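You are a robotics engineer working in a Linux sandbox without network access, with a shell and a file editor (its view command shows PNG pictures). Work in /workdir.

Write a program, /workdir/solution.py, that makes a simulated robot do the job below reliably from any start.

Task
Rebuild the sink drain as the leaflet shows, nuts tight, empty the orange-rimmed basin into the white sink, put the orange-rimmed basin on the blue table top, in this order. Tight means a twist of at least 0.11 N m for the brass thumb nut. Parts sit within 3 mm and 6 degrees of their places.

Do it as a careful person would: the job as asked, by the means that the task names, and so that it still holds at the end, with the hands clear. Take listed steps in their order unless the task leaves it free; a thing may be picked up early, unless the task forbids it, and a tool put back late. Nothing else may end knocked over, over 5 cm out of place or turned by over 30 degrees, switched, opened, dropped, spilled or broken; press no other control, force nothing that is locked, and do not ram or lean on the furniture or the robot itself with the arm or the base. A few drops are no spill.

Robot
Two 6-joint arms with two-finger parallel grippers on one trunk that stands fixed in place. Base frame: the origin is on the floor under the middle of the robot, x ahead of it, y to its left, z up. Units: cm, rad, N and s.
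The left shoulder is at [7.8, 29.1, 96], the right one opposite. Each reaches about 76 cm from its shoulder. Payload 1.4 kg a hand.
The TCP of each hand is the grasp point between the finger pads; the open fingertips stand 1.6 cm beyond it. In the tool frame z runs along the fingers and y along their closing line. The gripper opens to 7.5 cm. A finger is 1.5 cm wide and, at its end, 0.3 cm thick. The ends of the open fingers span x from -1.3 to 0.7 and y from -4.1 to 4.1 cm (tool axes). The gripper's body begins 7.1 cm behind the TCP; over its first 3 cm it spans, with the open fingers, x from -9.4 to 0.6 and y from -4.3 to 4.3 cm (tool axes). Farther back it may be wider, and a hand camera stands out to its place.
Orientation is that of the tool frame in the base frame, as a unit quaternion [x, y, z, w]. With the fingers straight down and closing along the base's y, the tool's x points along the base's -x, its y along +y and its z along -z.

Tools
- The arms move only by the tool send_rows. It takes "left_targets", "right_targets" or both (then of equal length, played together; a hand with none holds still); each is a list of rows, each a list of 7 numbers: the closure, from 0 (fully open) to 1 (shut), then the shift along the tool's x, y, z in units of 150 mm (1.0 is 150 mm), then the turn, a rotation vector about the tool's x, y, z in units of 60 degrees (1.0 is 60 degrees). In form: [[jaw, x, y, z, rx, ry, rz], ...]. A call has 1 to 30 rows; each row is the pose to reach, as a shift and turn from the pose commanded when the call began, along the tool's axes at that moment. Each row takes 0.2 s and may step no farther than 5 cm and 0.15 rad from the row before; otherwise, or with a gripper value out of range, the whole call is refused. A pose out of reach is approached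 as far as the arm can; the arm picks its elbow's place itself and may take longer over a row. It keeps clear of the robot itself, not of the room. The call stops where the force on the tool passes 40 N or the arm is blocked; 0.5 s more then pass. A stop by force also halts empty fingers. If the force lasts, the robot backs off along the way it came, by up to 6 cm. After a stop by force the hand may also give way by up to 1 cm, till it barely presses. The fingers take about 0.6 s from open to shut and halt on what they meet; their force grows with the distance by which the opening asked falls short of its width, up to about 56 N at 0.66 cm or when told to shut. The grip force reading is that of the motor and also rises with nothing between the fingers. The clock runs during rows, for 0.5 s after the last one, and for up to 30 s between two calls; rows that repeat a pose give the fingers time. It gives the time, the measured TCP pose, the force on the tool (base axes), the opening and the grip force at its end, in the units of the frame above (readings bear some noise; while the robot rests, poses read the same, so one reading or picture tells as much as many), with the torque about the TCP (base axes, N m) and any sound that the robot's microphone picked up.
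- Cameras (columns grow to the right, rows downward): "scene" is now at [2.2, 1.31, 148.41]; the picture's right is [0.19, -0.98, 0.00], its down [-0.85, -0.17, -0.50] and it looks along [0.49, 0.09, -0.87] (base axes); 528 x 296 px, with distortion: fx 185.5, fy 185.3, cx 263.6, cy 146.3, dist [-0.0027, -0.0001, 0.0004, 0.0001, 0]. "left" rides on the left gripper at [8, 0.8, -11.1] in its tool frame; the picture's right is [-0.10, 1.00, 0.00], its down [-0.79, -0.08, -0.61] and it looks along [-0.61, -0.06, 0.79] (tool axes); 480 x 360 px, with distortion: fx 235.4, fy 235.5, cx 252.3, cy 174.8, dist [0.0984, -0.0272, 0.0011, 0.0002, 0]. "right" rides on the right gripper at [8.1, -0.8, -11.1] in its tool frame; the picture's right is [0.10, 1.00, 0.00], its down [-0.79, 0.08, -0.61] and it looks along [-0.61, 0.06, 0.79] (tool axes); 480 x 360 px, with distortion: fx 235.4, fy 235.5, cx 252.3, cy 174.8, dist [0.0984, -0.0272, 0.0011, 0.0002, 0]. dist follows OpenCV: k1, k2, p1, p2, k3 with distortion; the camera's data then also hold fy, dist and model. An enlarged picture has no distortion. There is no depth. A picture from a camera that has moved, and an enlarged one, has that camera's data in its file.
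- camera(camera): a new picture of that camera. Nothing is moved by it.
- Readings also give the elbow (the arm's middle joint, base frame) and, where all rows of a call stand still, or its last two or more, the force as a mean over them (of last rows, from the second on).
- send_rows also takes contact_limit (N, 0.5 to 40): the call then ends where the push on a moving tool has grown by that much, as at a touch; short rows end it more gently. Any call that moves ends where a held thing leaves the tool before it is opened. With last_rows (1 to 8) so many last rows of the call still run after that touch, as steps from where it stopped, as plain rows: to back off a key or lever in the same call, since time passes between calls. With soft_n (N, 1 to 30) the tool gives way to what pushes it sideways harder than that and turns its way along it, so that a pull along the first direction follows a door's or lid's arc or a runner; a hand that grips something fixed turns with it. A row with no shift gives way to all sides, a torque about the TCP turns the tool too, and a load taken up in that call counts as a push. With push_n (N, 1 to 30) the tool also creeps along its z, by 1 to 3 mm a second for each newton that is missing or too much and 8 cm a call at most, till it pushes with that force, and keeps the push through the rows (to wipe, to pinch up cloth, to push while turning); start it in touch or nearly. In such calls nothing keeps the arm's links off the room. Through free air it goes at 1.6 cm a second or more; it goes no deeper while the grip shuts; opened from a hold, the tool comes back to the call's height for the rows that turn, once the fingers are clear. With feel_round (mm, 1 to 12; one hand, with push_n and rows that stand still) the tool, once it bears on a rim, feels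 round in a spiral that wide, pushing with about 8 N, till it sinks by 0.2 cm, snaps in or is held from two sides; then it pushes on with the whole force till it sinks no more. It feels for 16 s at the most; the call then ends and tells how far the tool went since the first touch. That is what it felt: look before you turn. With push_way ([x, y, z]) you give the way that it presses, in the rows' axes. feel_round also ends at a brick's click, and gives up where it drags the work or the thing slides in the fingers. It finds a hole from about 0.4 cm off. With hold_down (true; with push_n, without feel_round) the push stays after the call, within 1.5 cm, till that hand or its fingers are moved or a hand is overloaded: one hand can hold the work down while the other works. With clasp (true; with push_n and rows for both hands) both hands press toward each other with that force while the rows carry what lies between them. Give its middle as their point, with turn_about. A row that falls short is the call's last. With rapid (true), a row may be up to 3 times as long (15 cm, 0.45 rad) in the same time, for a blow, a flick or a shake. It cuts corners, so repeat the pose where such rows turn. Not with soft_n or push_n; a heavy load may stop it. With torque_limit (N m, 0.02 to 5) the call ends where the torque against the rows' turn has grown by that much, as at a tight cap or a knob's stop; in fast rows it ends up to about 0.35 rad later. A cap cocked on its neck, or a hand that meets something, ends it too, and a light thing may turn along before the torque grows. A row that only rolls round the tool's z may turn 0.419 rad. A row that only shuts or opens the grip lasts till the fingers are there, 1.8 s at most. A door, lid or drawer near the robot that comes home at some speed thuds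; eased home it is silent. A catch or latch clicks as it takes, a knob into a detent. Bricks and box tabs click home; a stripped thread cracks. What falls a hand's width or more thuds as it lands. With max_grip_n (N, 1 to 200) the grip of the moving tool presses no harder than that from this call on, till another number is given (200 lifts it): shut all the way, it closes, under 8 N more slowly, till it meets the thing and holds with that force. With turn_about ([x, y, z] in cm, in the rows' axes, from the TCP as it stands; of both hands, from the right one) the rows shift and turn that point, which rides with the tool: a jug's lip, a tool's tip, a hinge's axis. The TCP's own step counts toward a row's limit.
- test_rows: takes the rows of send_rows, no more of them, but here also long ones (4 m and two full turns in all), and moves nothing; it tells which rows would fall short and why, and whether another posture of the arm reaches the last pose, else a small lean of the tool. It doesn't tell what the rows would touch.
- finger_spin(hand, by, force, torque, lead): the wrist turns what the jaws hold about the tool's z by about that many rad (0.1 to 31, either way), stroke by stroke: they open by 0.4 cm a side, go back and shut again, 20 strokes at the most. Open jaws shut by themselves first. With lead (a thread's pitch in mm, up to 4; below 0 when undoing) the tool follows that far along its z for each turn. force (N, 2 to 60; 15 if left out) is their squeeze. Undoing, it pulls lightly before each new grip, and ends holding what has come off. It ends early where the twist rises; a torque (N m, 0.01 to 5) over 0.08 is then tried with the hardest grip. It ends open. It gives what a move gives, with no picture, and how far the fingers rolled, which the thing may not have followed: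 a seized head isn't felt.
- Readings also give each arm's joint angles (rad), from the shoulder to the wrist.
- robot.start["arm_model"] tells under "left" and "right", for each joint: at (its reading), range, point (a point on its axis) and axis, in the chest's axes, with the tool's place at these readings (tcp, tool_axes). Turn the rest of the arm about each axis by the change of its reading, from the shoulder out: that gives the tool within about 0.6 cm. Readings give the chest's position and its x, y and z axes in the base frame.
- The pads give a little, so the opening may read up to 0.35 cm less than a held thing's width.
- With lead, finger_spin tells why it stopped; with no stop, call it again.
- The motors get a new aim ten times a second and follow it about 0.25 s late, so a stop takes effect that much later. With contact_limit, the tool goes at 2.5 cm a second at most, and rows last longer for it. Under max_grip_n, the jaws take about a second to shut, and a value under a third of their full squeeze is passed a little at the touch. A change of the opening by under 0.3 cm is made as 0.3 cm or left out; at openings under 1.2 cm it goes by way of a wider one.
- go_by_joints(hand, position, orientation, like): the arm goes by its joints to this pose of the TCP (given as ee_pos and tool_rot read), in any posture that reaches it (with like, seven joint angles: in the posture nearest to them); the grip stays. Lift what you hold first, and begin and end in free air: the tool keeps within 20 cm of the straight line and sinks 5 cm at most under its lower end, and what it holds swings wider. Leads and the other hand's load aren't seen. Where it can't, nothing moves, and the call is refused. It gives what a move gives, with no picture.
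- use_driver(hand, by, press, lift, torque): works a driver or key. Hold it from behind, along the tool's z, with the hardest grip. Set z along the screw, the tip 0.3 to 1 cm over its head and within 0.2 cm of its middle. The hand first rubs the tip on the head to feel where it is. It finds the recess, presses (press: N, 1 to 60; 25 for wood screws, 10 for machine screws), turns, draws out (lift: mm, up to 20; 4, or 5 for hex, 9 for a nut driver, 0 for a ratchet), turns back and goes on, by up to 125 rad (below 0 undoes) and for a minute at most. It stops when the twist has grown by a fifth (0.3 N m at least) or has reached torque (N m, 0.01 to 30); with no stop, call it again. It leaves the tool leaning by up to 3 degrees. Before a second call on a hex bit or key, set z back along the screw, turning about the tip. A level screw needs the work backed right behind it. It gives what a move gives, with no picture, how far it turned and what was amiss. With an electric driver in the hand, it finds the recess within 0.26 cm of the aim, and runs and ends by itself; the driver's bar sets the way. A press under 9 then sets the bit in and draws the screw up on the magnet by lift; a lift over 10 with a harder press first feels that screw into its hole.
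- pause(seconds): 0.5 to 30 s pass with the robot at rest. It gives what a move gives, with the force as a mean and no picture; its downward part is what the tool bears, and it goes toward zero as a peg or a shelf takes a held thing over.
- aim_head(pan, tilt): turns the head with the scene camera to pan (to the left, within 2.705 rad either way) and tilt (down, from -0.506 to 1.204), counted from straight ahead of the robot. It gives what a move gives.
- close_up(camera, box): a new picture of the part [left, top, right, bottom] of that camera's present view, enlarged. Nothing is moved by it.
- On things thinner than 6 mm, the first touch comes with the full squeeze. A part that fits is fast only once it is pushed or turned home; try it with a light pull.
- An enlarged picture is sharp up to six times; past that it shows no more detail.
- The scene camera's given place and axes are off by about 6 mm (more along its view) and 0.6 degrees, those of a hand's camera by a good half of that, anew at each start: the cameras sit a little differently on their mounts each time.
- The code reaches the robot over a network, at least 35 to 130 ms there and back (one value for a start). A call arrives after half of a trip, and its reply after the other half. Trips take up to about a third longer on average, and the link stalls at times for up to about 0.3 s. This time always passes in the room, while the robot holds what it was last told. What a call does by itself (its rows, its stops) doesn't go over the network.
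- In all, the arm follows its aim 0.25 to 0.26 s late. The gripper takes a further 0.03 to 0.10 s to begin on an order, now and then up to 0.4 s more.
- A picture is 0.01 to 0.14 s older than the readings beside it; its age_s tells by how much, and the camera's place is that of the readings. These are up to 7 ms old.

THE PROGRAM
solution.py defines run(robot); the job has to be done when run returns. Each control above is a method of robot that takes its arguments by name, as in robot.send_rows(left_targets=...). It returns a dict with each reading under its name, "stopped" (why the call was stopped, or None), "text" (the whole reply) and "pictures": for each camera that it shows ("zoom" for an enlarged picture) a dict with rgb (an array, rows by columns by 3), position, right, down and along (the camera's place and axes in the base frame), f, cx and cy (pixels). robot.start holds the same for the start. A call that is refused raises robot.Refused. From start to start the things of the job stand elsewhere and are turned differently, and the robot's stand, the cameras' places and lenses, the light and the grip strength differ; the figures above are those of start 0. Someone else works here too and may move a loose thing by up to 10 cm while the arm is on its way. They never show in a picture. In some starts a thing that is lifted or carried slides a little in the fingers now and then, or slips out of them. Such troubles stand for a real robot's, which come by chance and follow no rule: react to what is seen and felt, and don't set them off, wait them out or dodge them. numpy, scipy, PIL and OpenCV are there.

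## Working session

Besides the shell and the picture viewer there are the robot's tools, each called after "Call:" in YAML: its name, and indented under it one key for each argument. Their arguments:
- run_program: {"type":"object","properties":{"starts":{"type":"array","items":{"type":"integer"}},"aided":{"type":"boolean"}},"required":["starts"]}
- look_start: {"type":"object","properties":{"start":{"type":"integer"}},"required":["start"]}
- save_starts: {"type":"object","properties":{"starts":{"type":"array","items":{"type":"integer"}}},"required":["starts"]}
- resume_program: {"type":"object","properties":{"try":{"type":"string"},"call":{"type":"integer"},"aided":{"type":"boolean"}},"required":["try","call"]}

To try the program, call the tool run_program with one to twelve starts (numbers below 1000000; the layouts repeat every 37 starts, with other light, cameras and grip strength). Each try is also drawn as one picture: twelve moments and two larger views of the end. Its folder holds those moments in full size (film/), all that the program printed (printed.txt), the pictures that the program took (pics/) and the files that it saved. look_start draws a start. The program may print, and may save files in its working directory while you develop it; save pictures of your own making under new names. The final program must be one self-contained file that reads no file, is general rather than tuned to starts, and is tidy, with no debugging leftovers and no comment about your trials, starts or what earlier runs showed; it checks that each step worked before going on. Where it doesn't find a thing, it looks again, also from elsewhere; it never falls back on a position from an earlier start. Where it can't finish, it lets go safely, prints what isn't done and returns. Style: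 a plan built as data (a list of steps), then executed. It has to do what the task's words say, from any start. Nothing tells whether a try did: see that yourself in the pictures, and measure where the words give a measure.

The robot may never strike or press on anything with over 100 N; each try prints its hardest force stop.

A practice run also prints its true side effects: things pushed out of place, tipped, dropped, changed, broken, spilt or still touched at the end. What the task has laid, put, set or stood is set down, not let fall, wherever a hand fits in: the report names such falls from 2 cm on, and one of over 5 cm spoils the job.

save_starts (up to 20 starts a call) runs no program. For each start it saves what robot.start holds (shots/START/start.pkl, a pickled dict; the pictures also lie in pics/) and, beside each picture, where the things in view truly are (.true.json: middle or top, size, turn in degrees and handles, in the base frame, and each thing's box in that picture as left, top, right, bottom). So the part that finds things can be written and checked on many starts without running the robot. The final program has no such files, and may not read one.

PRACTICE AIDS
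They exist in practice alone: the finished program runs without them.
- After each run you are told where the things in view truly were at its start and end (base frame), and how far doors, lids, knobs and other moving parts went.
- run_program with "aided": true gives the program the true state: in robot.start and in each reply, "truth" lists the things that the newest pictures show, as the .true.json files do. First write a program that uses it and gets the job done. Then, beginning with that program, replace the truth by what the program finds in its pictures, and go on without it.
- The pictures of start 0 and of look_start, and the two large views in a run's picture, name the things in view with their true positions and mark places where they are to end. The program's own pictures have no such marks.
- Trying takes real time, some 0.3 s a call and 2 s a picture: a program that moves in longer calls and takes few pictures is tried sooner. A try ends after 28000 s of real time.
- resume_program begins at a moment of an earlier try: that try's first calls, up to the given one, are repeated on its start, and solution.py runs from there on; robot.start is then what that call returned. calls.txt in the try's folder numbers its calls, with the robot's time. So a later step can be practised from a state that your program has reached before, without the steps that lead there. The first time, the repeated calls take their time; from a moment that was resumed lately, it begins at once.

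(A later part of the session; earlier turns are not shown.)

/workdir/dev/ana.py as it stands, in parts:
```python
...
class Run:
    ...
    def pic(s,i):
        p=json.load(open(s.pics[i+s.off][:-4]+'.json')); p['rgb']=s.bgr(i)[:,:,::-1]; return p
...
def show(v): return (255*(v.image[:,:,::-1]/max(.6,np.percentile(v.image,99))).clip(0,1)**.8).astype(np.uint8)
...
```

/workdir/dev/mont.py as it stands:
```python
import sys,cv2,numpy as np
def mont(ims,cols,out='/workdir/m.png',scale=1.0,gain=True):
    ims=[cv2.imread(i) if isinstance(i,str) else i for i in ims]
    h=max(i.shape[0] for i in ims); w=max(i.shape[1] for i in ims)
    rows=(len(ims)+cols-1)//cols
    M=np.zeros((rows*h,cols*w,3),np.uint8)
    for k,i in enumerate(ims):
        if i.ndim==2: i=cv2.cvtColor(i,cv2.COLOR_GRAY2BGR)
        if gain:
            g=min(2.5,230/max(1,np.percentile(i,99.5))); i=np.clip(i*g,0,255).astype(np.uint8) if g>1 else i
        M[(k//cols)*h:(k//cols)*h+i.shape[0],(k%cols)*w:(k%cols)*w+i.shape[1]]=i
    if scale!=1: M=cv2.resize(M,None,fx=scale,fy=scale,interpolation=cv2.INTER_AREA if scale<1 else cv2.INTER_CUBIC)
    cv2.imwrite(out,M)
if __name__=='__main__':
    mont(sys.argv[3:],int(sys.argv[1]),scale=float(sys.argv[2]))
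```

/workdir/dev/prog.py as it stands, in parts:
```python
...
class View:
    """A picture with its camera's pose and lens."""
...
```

View /workdir/m.png

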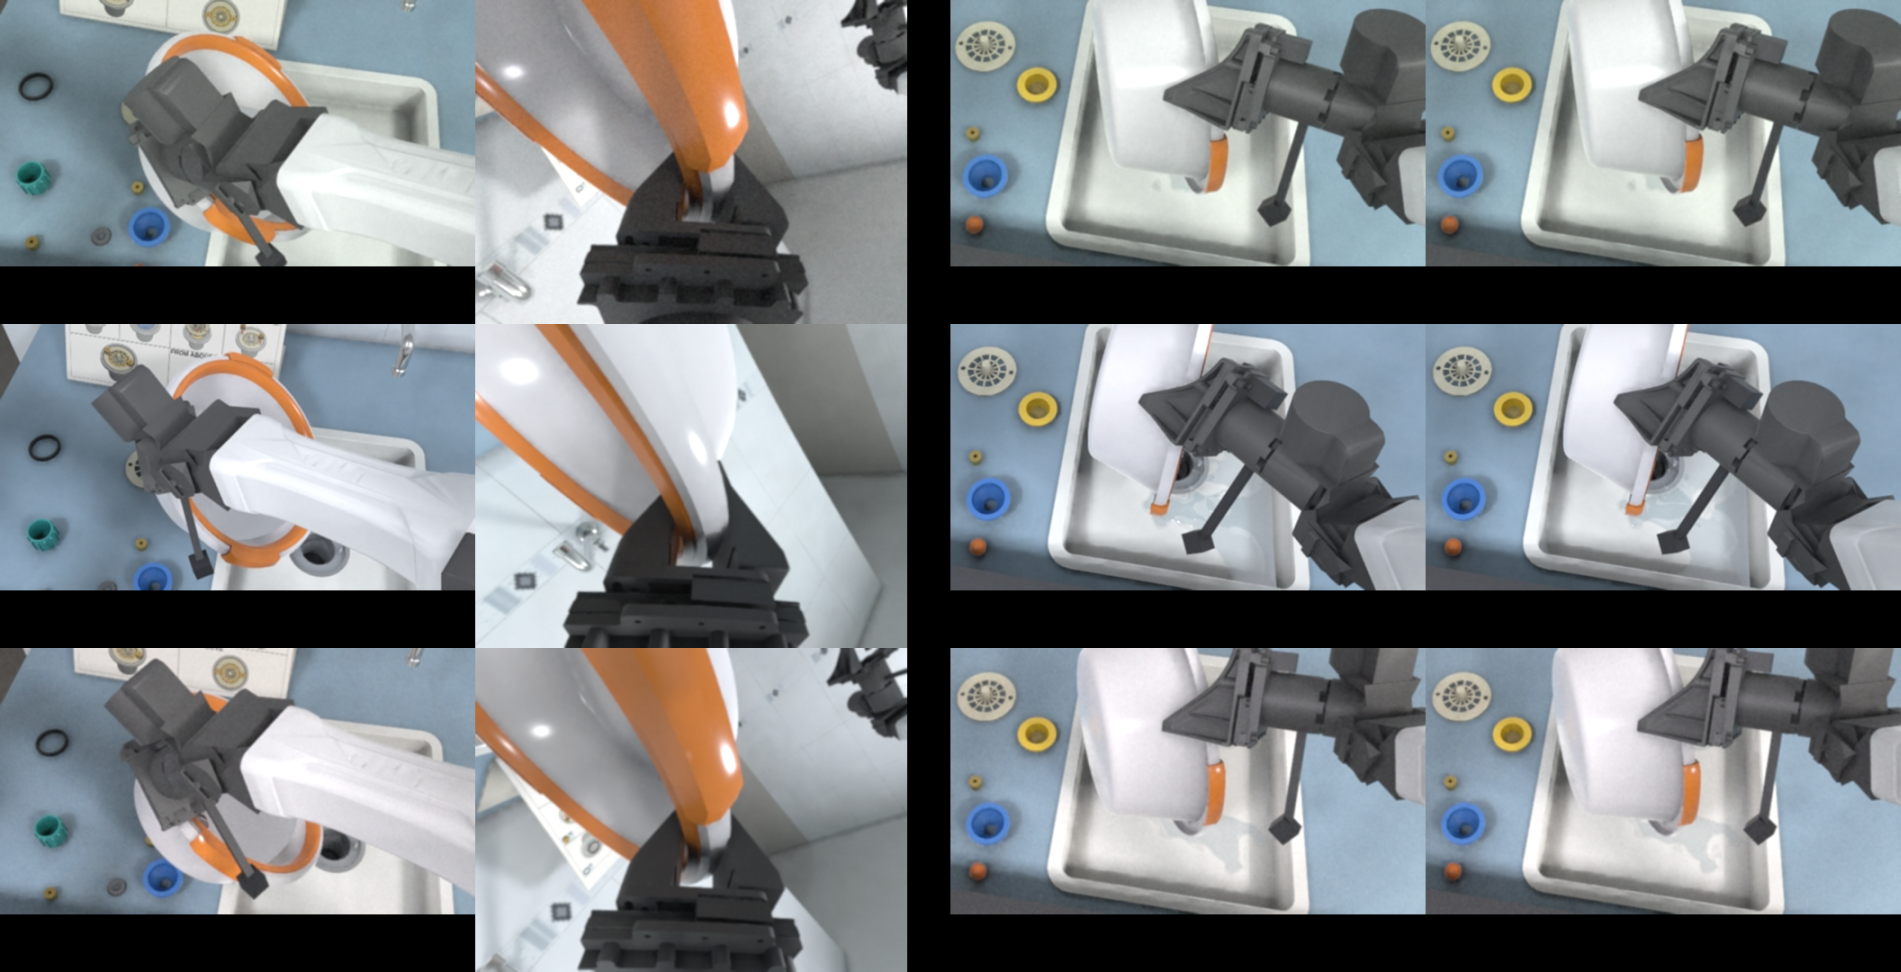

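View /workdir/runs/036_start122/film.png

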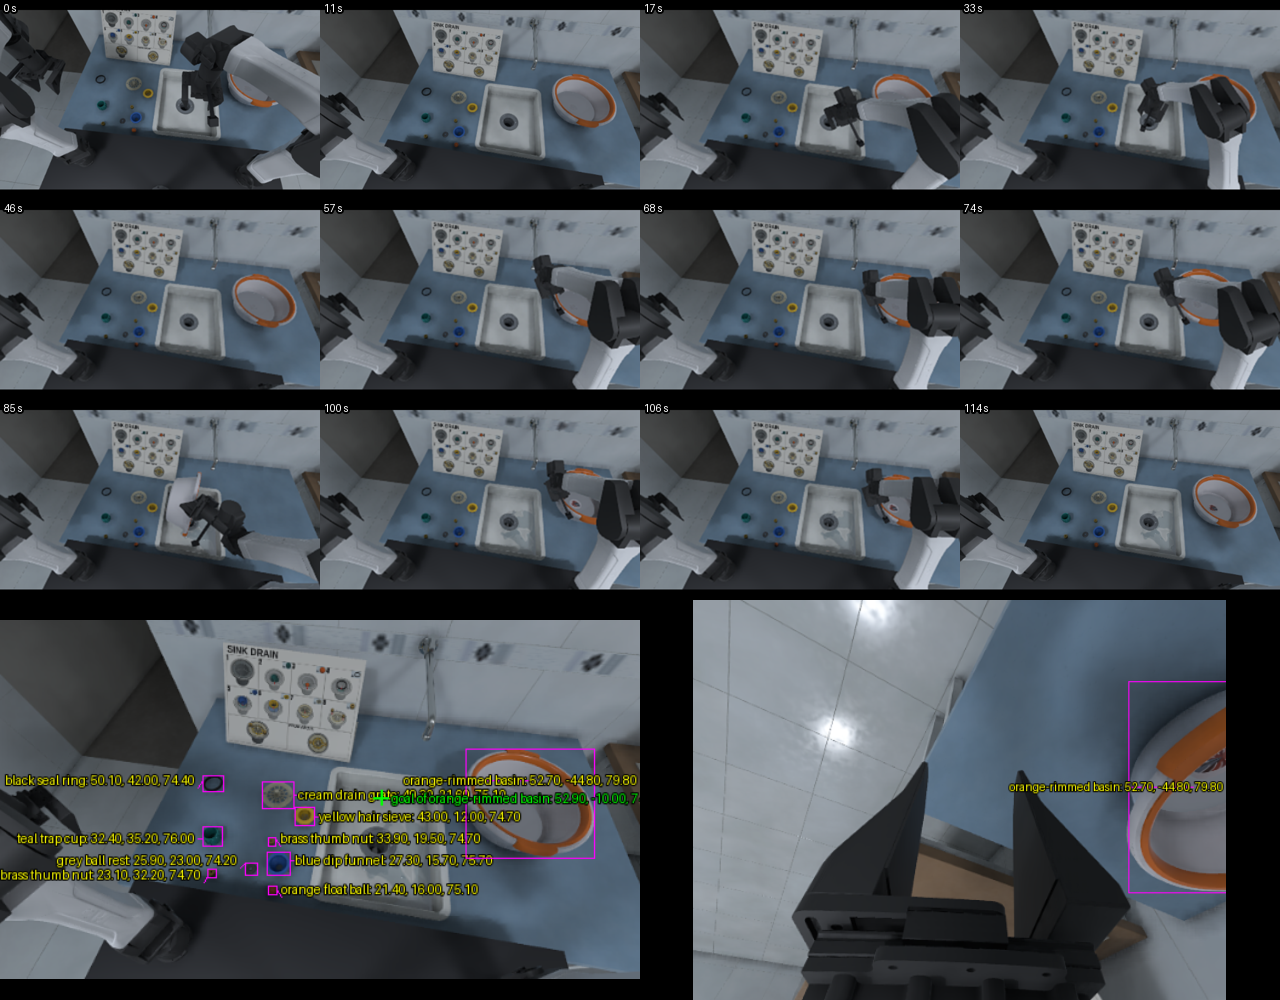

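```bash
cd /workdir; ls runs/031_start11 runs/034_start11; for d in runs/031_start{2,3,9,11,12} runs/030_start{9,11,12}; do echo $d $(grep -h plan_pour $d/lines.txt | sed 's/.*= //' | cut -c1-60); done; for d in runs/033_* runs/034_*; do echo $d $(cat $d/printed.txt | cut -c1-230); done; cd dev; python3 - <<'EOF'
import cv2,glob
from mont import mont
ims=[]
for d in '031_start2 031_start3 031_start9 031_start11 031_start12 036_start11 036_start48 036_start159 036_start196 036_start122 036_start233 036_start270'.split():
    f=sorted(glob.glob('/workdir/runs/%s/film/*.png'%d))[-1]; im=cv2.imread(f); h,w=im.shape[:2]
    im=im[int(h*.25):int(h*.95),int(w*.38):int(w*.85)]; im=cv2.resize(im,None,fx=1.6,fy=1.6,interpolation=cv2.INTER_CUBIC); im=cv2.convertScaleAbs(im,alpha=230/max(60,__import__('numpy').percentile(im,97))); cv2.putText(im,d,(3,16),0,.6,(0,255,0),2); ims.append(im)
mont(ims,4,scale=1,gain=False)
EOF
```

```text
runs/031_start11:
calls.txt
film
film.png
lines.txt
log.pkl
pics
printed.txt
solution.py

runs/034_start11:
calls.txt
film
film.png
lines.txt
log.pkl
pics
printed.txt
solution.py
runs/031_start2 (-2.24 (-1 -90 -45 -45) (5 5)) basin[ 50.1 -48.1 79.8] y-1
runs/031_start3 (-2.09 (-1 -90 -30 -30) (0 5)) basin[ 44.4 -35.7 79.8] y11
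runs/031_start9 (3.01 (-1 -90 -45 -45) (5 -5)) basin[ 43.7 -50.5 79.8] y29
runs/031_start11 (-2.39 (-1 -90 -45 -45) (5 5)) basin[ 52.9 -44.6 79.8] y17
runs/031_start12 (-2.09 (-1 -90 -30 -30) (-4 5)) basin[ 50.9 -34.2 79.8] y-
runs/030_start9 (3.01 (-1 -90 -45 -45) (5 -5)) basin[ 43.7 -50.5 79.8] y29
runs/030_start11 (-2.39 (-1 -90 -45 -45) (5 5)) basin[ 52.9 -44.6 79.8] y17
runs/030_start12 (-2.09 (-1 -90 -30 -30) (-4 5)) basin[ 50.9 -34.2 79.8] y-
runs/033_start11 [54 93s p14] load [-0.6, 0.0, -5.5] [58 96s p17] stop 0.00 basin[36.6 5.1 84.2] y-180.0 t4 [0.2, -0.3, -7.1]
runs/033_start122 [54 93s p14] load [0.0, -1.7, -6.4] [68 109s p17] stop 1.05 basin[38.8 3.4 88.9] y-163.0 t58 [-0.4, -0.4, -4.7]
runs/033_start159 [54 92s p14] load [-0.6, -1.5, -6.2] [70 109s p17] stop 1.15 basin[39.5 2.9 89.2] y-158.0 t64 [-1.4, 0.4, -3.8]
runs/033_start196 [54 92s p14] load [-0.3, -0.9, -6.8] [92 112s p37] stop 1.25 basin[40. 2.2 88.9] y-153.0 t70 [0.1, 0.6, -2.8]
runs/033_start233 [54 95s p14] load [-0.5, -1.2, -6.7] [101 121s p43] stop 1.40 basin[41.3 0.7 88.6] y-145.0 t79 [-1.5, 0.4, -2.8]
runs/033_start270 [54 92s p14] load [-0.3, -0.3, -5.6] [107 119s p47] stop 1.65 basin[43.9 -1.9 88.7] y-132.0 t92 [0.1, 0.6, -2.5]
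runs/033_start48 [54 91s p14] load [-0.4, -0.3, -6.0] [64 102s p17] stop 0.85 basin[37.8 4.3 87.9] y-171.0 t47 [-0.6, -0.9, -6.7]
runs/033_start85 [54 91s p14] load [-0.1, -1.9, -6.1] [66 105s p17] stop 0.95 basin[38.2 3.9 88.1] y-167.0 t53 [-0.6, 1.0, -5.6]
runs/034_start11 [35 64s p14] 0 0.04 (-1, -90, -45, -45) [ 0. -0.] [0.21, 0.23, 0.27, 0.44, np.float64(0.25)] [91 122s p27] (array([-0.3, 0.2]), np.float64(77.5), 52) (array([-0.7, 0.9]), np.float64(75.9), 65) (array([-1., 1.]), np.float64(73.1), 77)
runs/034_start122 [35 64s p14] 4.50 0.04 (-1, -90, -45, -45) [-3.18 3.18] [np.float64(-0.01), np.float64(-0.04), np.float64(0.07), np.float64(0.21), np.float64(0.3)] [54 92s p14] Traceback (most recent call last): File "solution.py", line 2056, in run carry(hand, between(lifted, tilted(site, pour, lip, 0.0))) ~~~~~^^^^^^^^^^^^^^^^^^^^^^^^^^^^^^^^^^^^^^^^^^^^^^^^^^^^^ File "solution.py", line 1784, in carry raise Trouble("the arm was stopped with the basin") <run_path>.Trouble: the arm was stopped with the basin
runs/034_start159 [35 64s p14] 1.50 0.01 (-1, -90, -45, -45) [-1.06 1.06] [0.17, np.float64(0.16), np.float64(0.2), 0.36, np.float64(0.25)] [117 145s p27] (array([-1.1, 0.7]), np.float64(79.2), 53) (array([-1., 1.]), np.float64(76.8), 65) (array([-1.3, 1.3]), np.float64(74.2), 78)
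runs/034_start196 [35 63s p14] 3 0.10 (-1, -90, -45, -45) [-2.12 2.12] [np.float64(0.02), np.float64(-0.01), np.float64(0.06), np.float64(0.24), np.float64(0.25)] [82 111s p29] (array([-1.1, 1.4]), np.float64(79.4), 54) (array([-1.1, 1.7]), np.float64(78.4), 66) (array([-1.4, 2.1]), np.float64(75.9), 78)
runs/034_start233 [35 65s p14] -1.50 0.04 (-1, -90, -45, -45) [ 1.06 -1.06] [0.22, 0.25, 0.3, 0.41, np.float64(0.26)] [91 124s p27] (array([ 1.4, -1.4]), np.float64(78.1), 54) (array([ 1.4, -1.2]), np.float64(75.7), 66) (array([ 1.4, -1.3]), np.float64(72.8), 78)
runs/034_start270 [35 63s p14] None 0.10 (-1, -90, -45, -45) (5, 5) [0.26, 0.27, 0.3, 0.43, 0.27] [86 233s p29] (array([6. , 3.9]), np.float64(80.3), 55) (array([6.3, 4.6]), np.float64(79.3), 66) (array([6.1, 4.6]), np.float64(76.5), 78)
runs/034_start48 [35 63s p14] 1.50 0.04 (-1, -90, -45, -45) [-1.06 1.06] [0.16, np.float64(0.15), np.float64(0.2), 0.35, np.float64(0.25)] [92 120s p27] (array([-0.8, 0.6]), np.float64(79.0), 54) (array([-0.6, 0.9]), np.float64(77.2), 66) (array([-1. , 1.4]), np.float64(74.1), 79)
runs/034_start85 [35 63s p14] 3 0.04 (-1, -90, -45, -45) [-2.12 2.12] [np.float64(0.07), np.float64(0.04), np.float64(0.11), np.float64(0.26), np.float64(0.25)] [92 122s p27] (array([-1.9, 1.7]), np.float64(78.8), 55) (array([-1.8, 2.3]), np.float64(77.8), 66) (array([-2. , 2.3]), np.float64(74.8), 79)
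```

View /workdir/m.png

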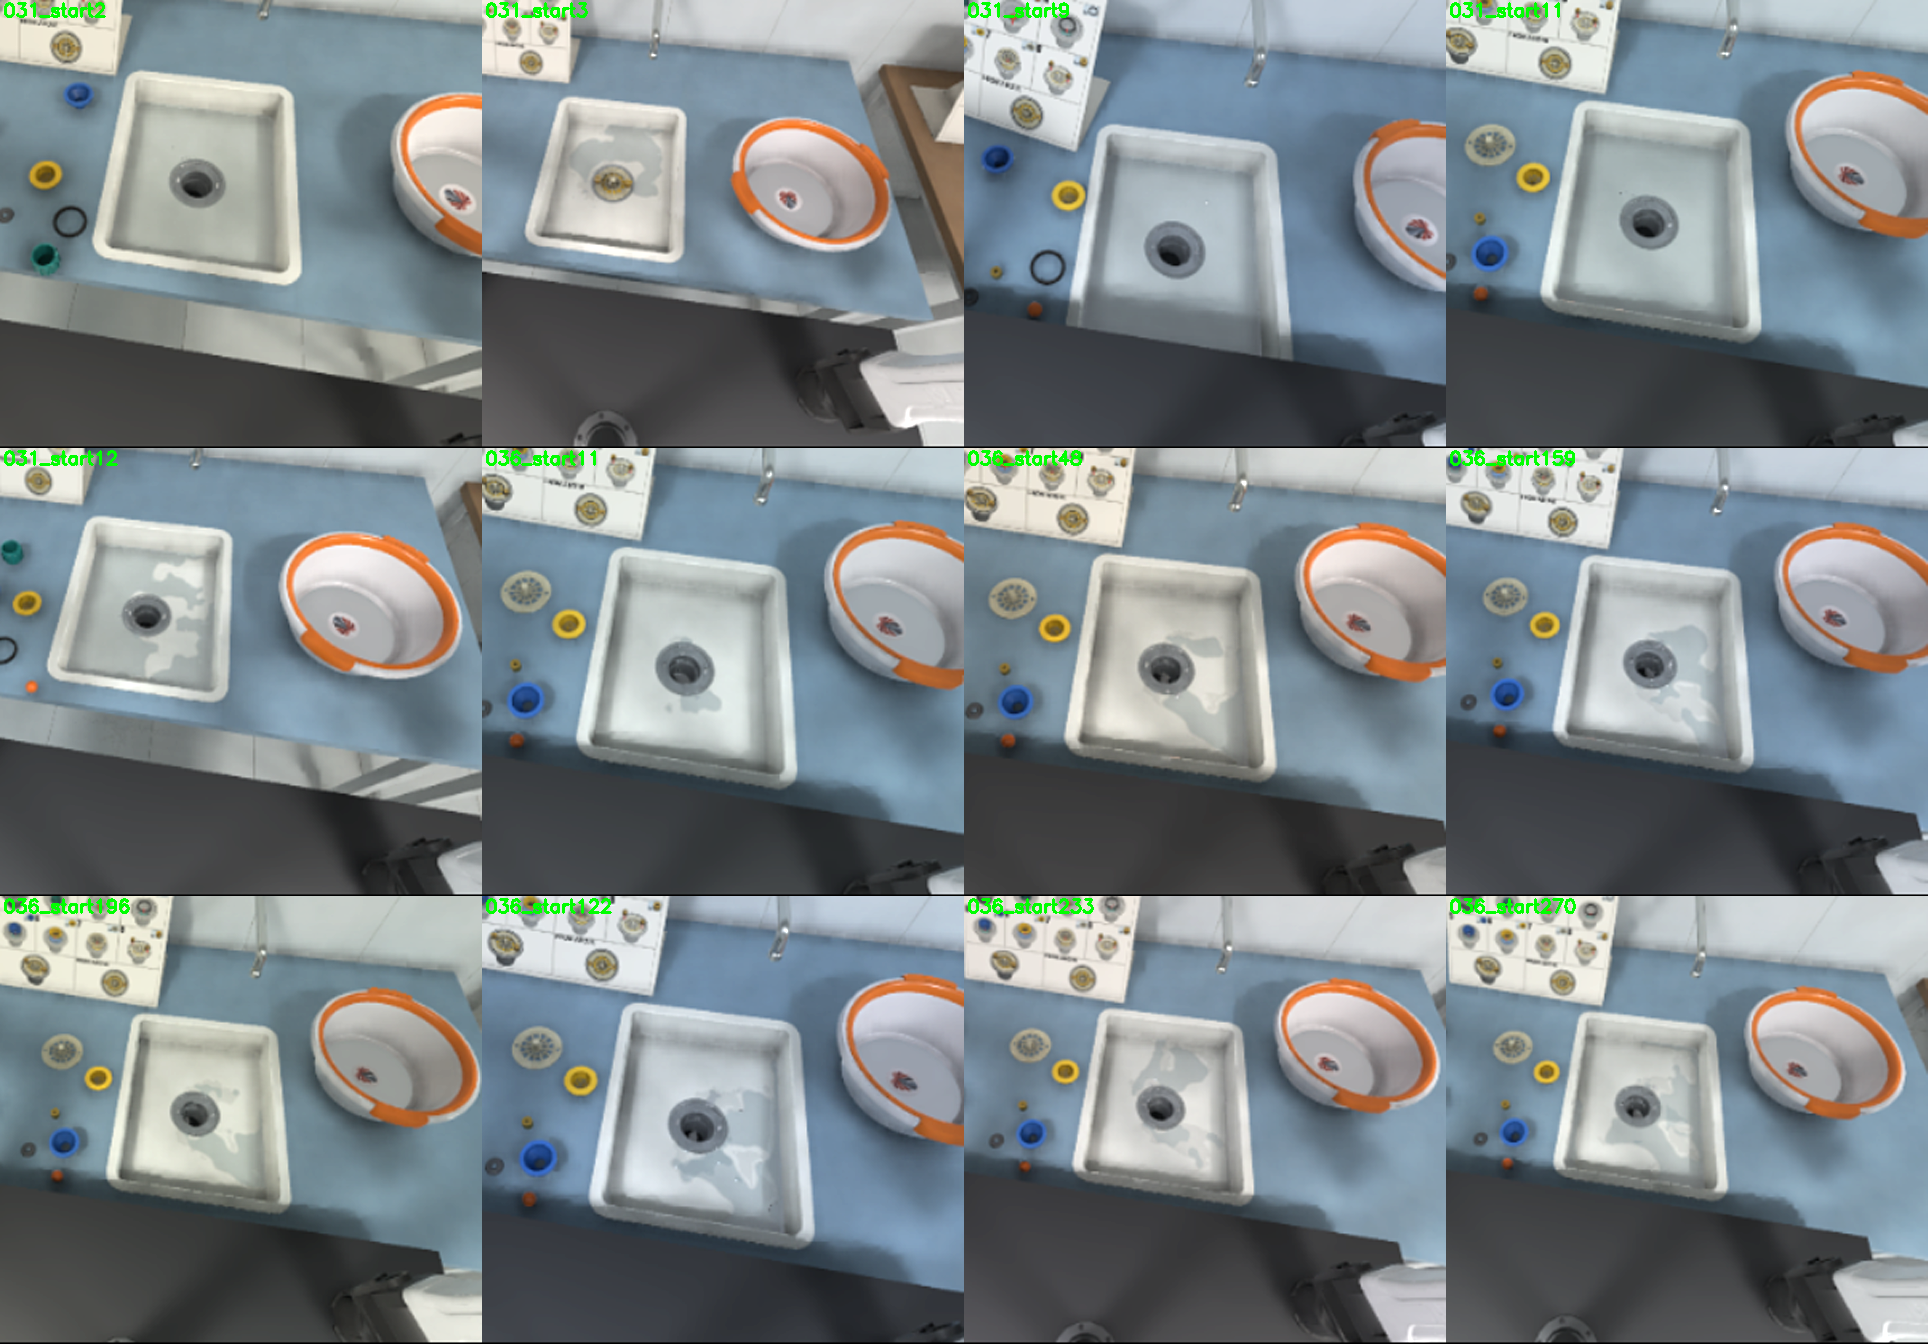

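```bash
cd /workdir/dev; python3 - <<'EOF'
from ana import *
ims=[]
for n in ('34.11','34.48','34.85','34.233','34.159','34.196'):
    R=Run(n); im=show(View(R.pic(R.npic-1))); im=im[20:280,90:440].copy(); cv2.putText(im,n,(3,16),0,.6,(0,255,0),2); ims.append(im)
mont(ims,3,scale=1.5,gain=False)
EOF
```

```text
(no output)
```

View /workdir/m.png

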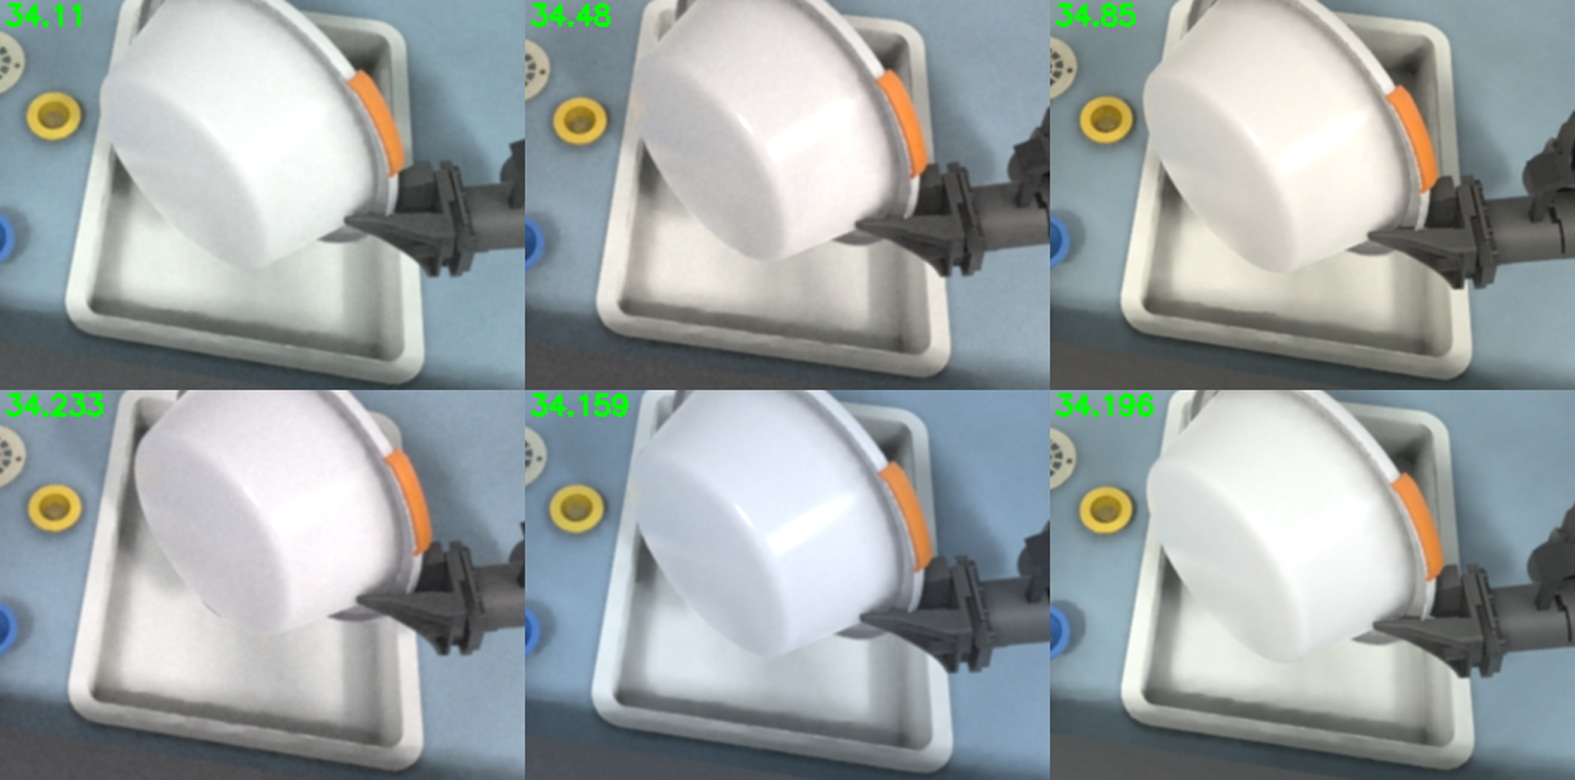

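```bash
cd /workdir/dev; python3 - <<'EOF'
from ana import *
R=Run('36.11')
print([t for t in R.calls[40][2]['truth'] if 'basin' in t['name']])
EOF
grep "carry\|sight_basin" ../runs/036_start11/lines.txt | cut -c1-200
```

```text
[{'name': 'orange-rimmed basin', 'centre': [48.8, -33.2, 84.8], 'size': [32.0, 30.7, 11.6], 'yaw': 175.0, 'tilt': 3, 'foot_top_z': [77.7, 91.9], 'handles': [[64.1, -34.3, 90.6], [33.2, -31.7, 89.3]]}]
[37 71s p14] carry True n5 miss [-0.33  0.07 -0.17] 0.007 lag 6.6 F [ 1. -1. -7.] gap 1.85 w 4.2 held [ 52.94 -43.52  74.57] ax[-0.3  0.3] basin[ 52.6 -45.4  80.8] y172.0 t6
[38 72s p14] carry True n5 miss [-0.5   0.16 -0.23] 0.015 lag 6.4 F [-0.  1. -7.] gap 1.85 w 4.2 held [ 53.18 -43.63  77.23] ax[-0.8  0.4] basin[ 52.8 -45.4  83.5] y172.0 t6
[39 74s p14] carry True n5 miss [0.02 0.05 0.3 ] 0.003 lag 6.6 F [  0.   1. -10.] gap 1.85 w 3.6 held [ 52.57 -43.44  79.01] ax[ 0.2 -0. ] basin[ 52.2 -45.3  85.2] y173.0 t5
[40 74s p15] sight_basin_held sup 0.55 seen 1.00 at [ 51.57 -43.33  80.56] ax[-4.3  1.9] CHANGED held [ 53.11 -43.68  79.98] ax[-4.3  1.9] basin[ 52.2 -45.3  85.3] y173.0 t5
[41 76s p15] carry True n8 miss [ 0.07 -0.04  0.33] 0.014 lag 4.9 F [ 0. -1. -9.] gap 1.85 w 3.4 held [ 49.39 -31.47  79.43] ax[-2.4  1.1] basin[ 48.8 -33.2  84.8] y175.0 t3
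[42 79s p15] carry True n8 miss [ 0.05 -0.06  0.05] 0.016 lag 3.6 F [-1. -1. -7.] gap 1.85 w 3.4 held [ 45.82 -19.33  79.29] ax[-1.4 -0.1] basin[ 45.4 -21.2  84.6] y178.0 t2
[43 81s p15] carry True n8 miss [-0.05 -0.17 -0.02] 0.022 lag 3.2 F [-1. -3. -6.] gap 1.85 w 3.4 held [42.22 -7.19 78.89] ax[ 0.3 -0.9] basin[42.  -9.3 84.1] y179.0 t1
[44 82s p15] carry True n2 miss [-0.01 -0.21 -0.04] 0.019 lag 3.2 F [-1. -3. -5.] gap 1.85 w 3.4 held [41.28 -4.16 78.85] ax[ 0.5 -1. ] basin[41.1 -6.3 84. ] y180.0 t1
[45 82s p16] sight_basin_held sup 0.68 seen 1.00 at [40.61 -4.8  79.52] ax[0.3 0.5]  held [41.28 -4.16 78.85] ax[ 0.5 -1. ] basin[41.1 -6.3 84. ] y180.0 t2
[46 85s p16] carry True n12 miss [0.14 0.02 0.32] 0.016 lag 4.6 F [-0. -1. -7.] gap 1.85 w 3.4 held [36.73 11.62 82.8 ] ax[ 10.3 -35.8] basin[37.4  6.2 86.2] y-176.0 t38
[47 85s p17] sight_basin_held sup 0.41 seen 1.00 at [35.62 11.08 83.68] ax[ 11.1 -34.1]  held [36.73 11.62 82.8 ] ax[ 10.3 -35.8] basin[37.4  6.2 86.2] y-176.0 t38
[48 90s p17] carry True n22 miss [-0.15  0.13 -0.17] 0.006 lag 1.6 F [-0.  1. -3.] gap 1.83 w 3.4 held [39.26  3.88 86.93] ax[ 14.9 -55.3] basin[40.4 -3.4 86.3] y-166.0 t86
[53 99s p20] carry True n21 miss [-0.24 -0.01 -0.24] 0.012 lag 1.1 F [ 1.  2. -3.] gap 1.83 w 0.0 held [41.62 -4.37 79.19] ax[-0.2 -0.7] basin[41.4 -6.2 84.4] y-180.0 t2
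[54 101s p20] carry True n8 miss [-0.3  -0.03 -0.1 ] 0.004 lag 1.3 F [ 1.  2. -2.] gap 1.83 w 0.0 held [ 45.12 -16.46  79.24] ax[-0.1  0.2] basin[ 44.9 -18.2  84.7] y178.0 t2
[55 103s p20] carry True n8 miss [-0.    0.02 -0.08] 0.004 lag 1.9 F [ 1.  1. -2.] gap 1.83 w 0.0 held [ 48.25 -28.49  79.3 ] ax[0.  0.2] basin[ 48.  -30.2  84.7] y175.0 t2
[56 106s p20] carry True n8 miss [ 0.05  0.18 -0.23] 0.004 lag 2.3 F [-1.  0. -2.] gap 1.83 w 0.0 held [ 51.64 -40.61  79.51] ax[ 0.1 -0. ] basin[ 51.4 -42.3  85. ] y173.0 t1
[57 107s p20] carry True n2 miss [-0.09  0.14 -0.02] 0.006 lag 2.5 F [-2.  0. -2.] gap 1.83 w 0.0 held [ 52.64 -43.62  79.38] ax[-0.   0.2] basin[ 52.3 -45.3  84.8] y172.0 t2
[58 109s p20] carry True n8 miss [-0.26  0.19 -0.22] 0.010 lag 2.2 F [-2.  1. -2.] gap 1.83 w 0.0 held [ 52.86 -43.67  74.95] ax[-0.4  0.2] basin[ 52.5 -45.4  80.4] y172.0 t2
[59 110s p20] carry True n5 miss [-0.22 -0.07 -0.13] 0.009 lag 0.2 F [-1.  0.  2.] gap 1.83 w 0.0 held [ 52.81 -43.31  74.43] ax[-0.2 -0.4] basin[ 52.5 -45.3  80. ] y172.0 t1
```

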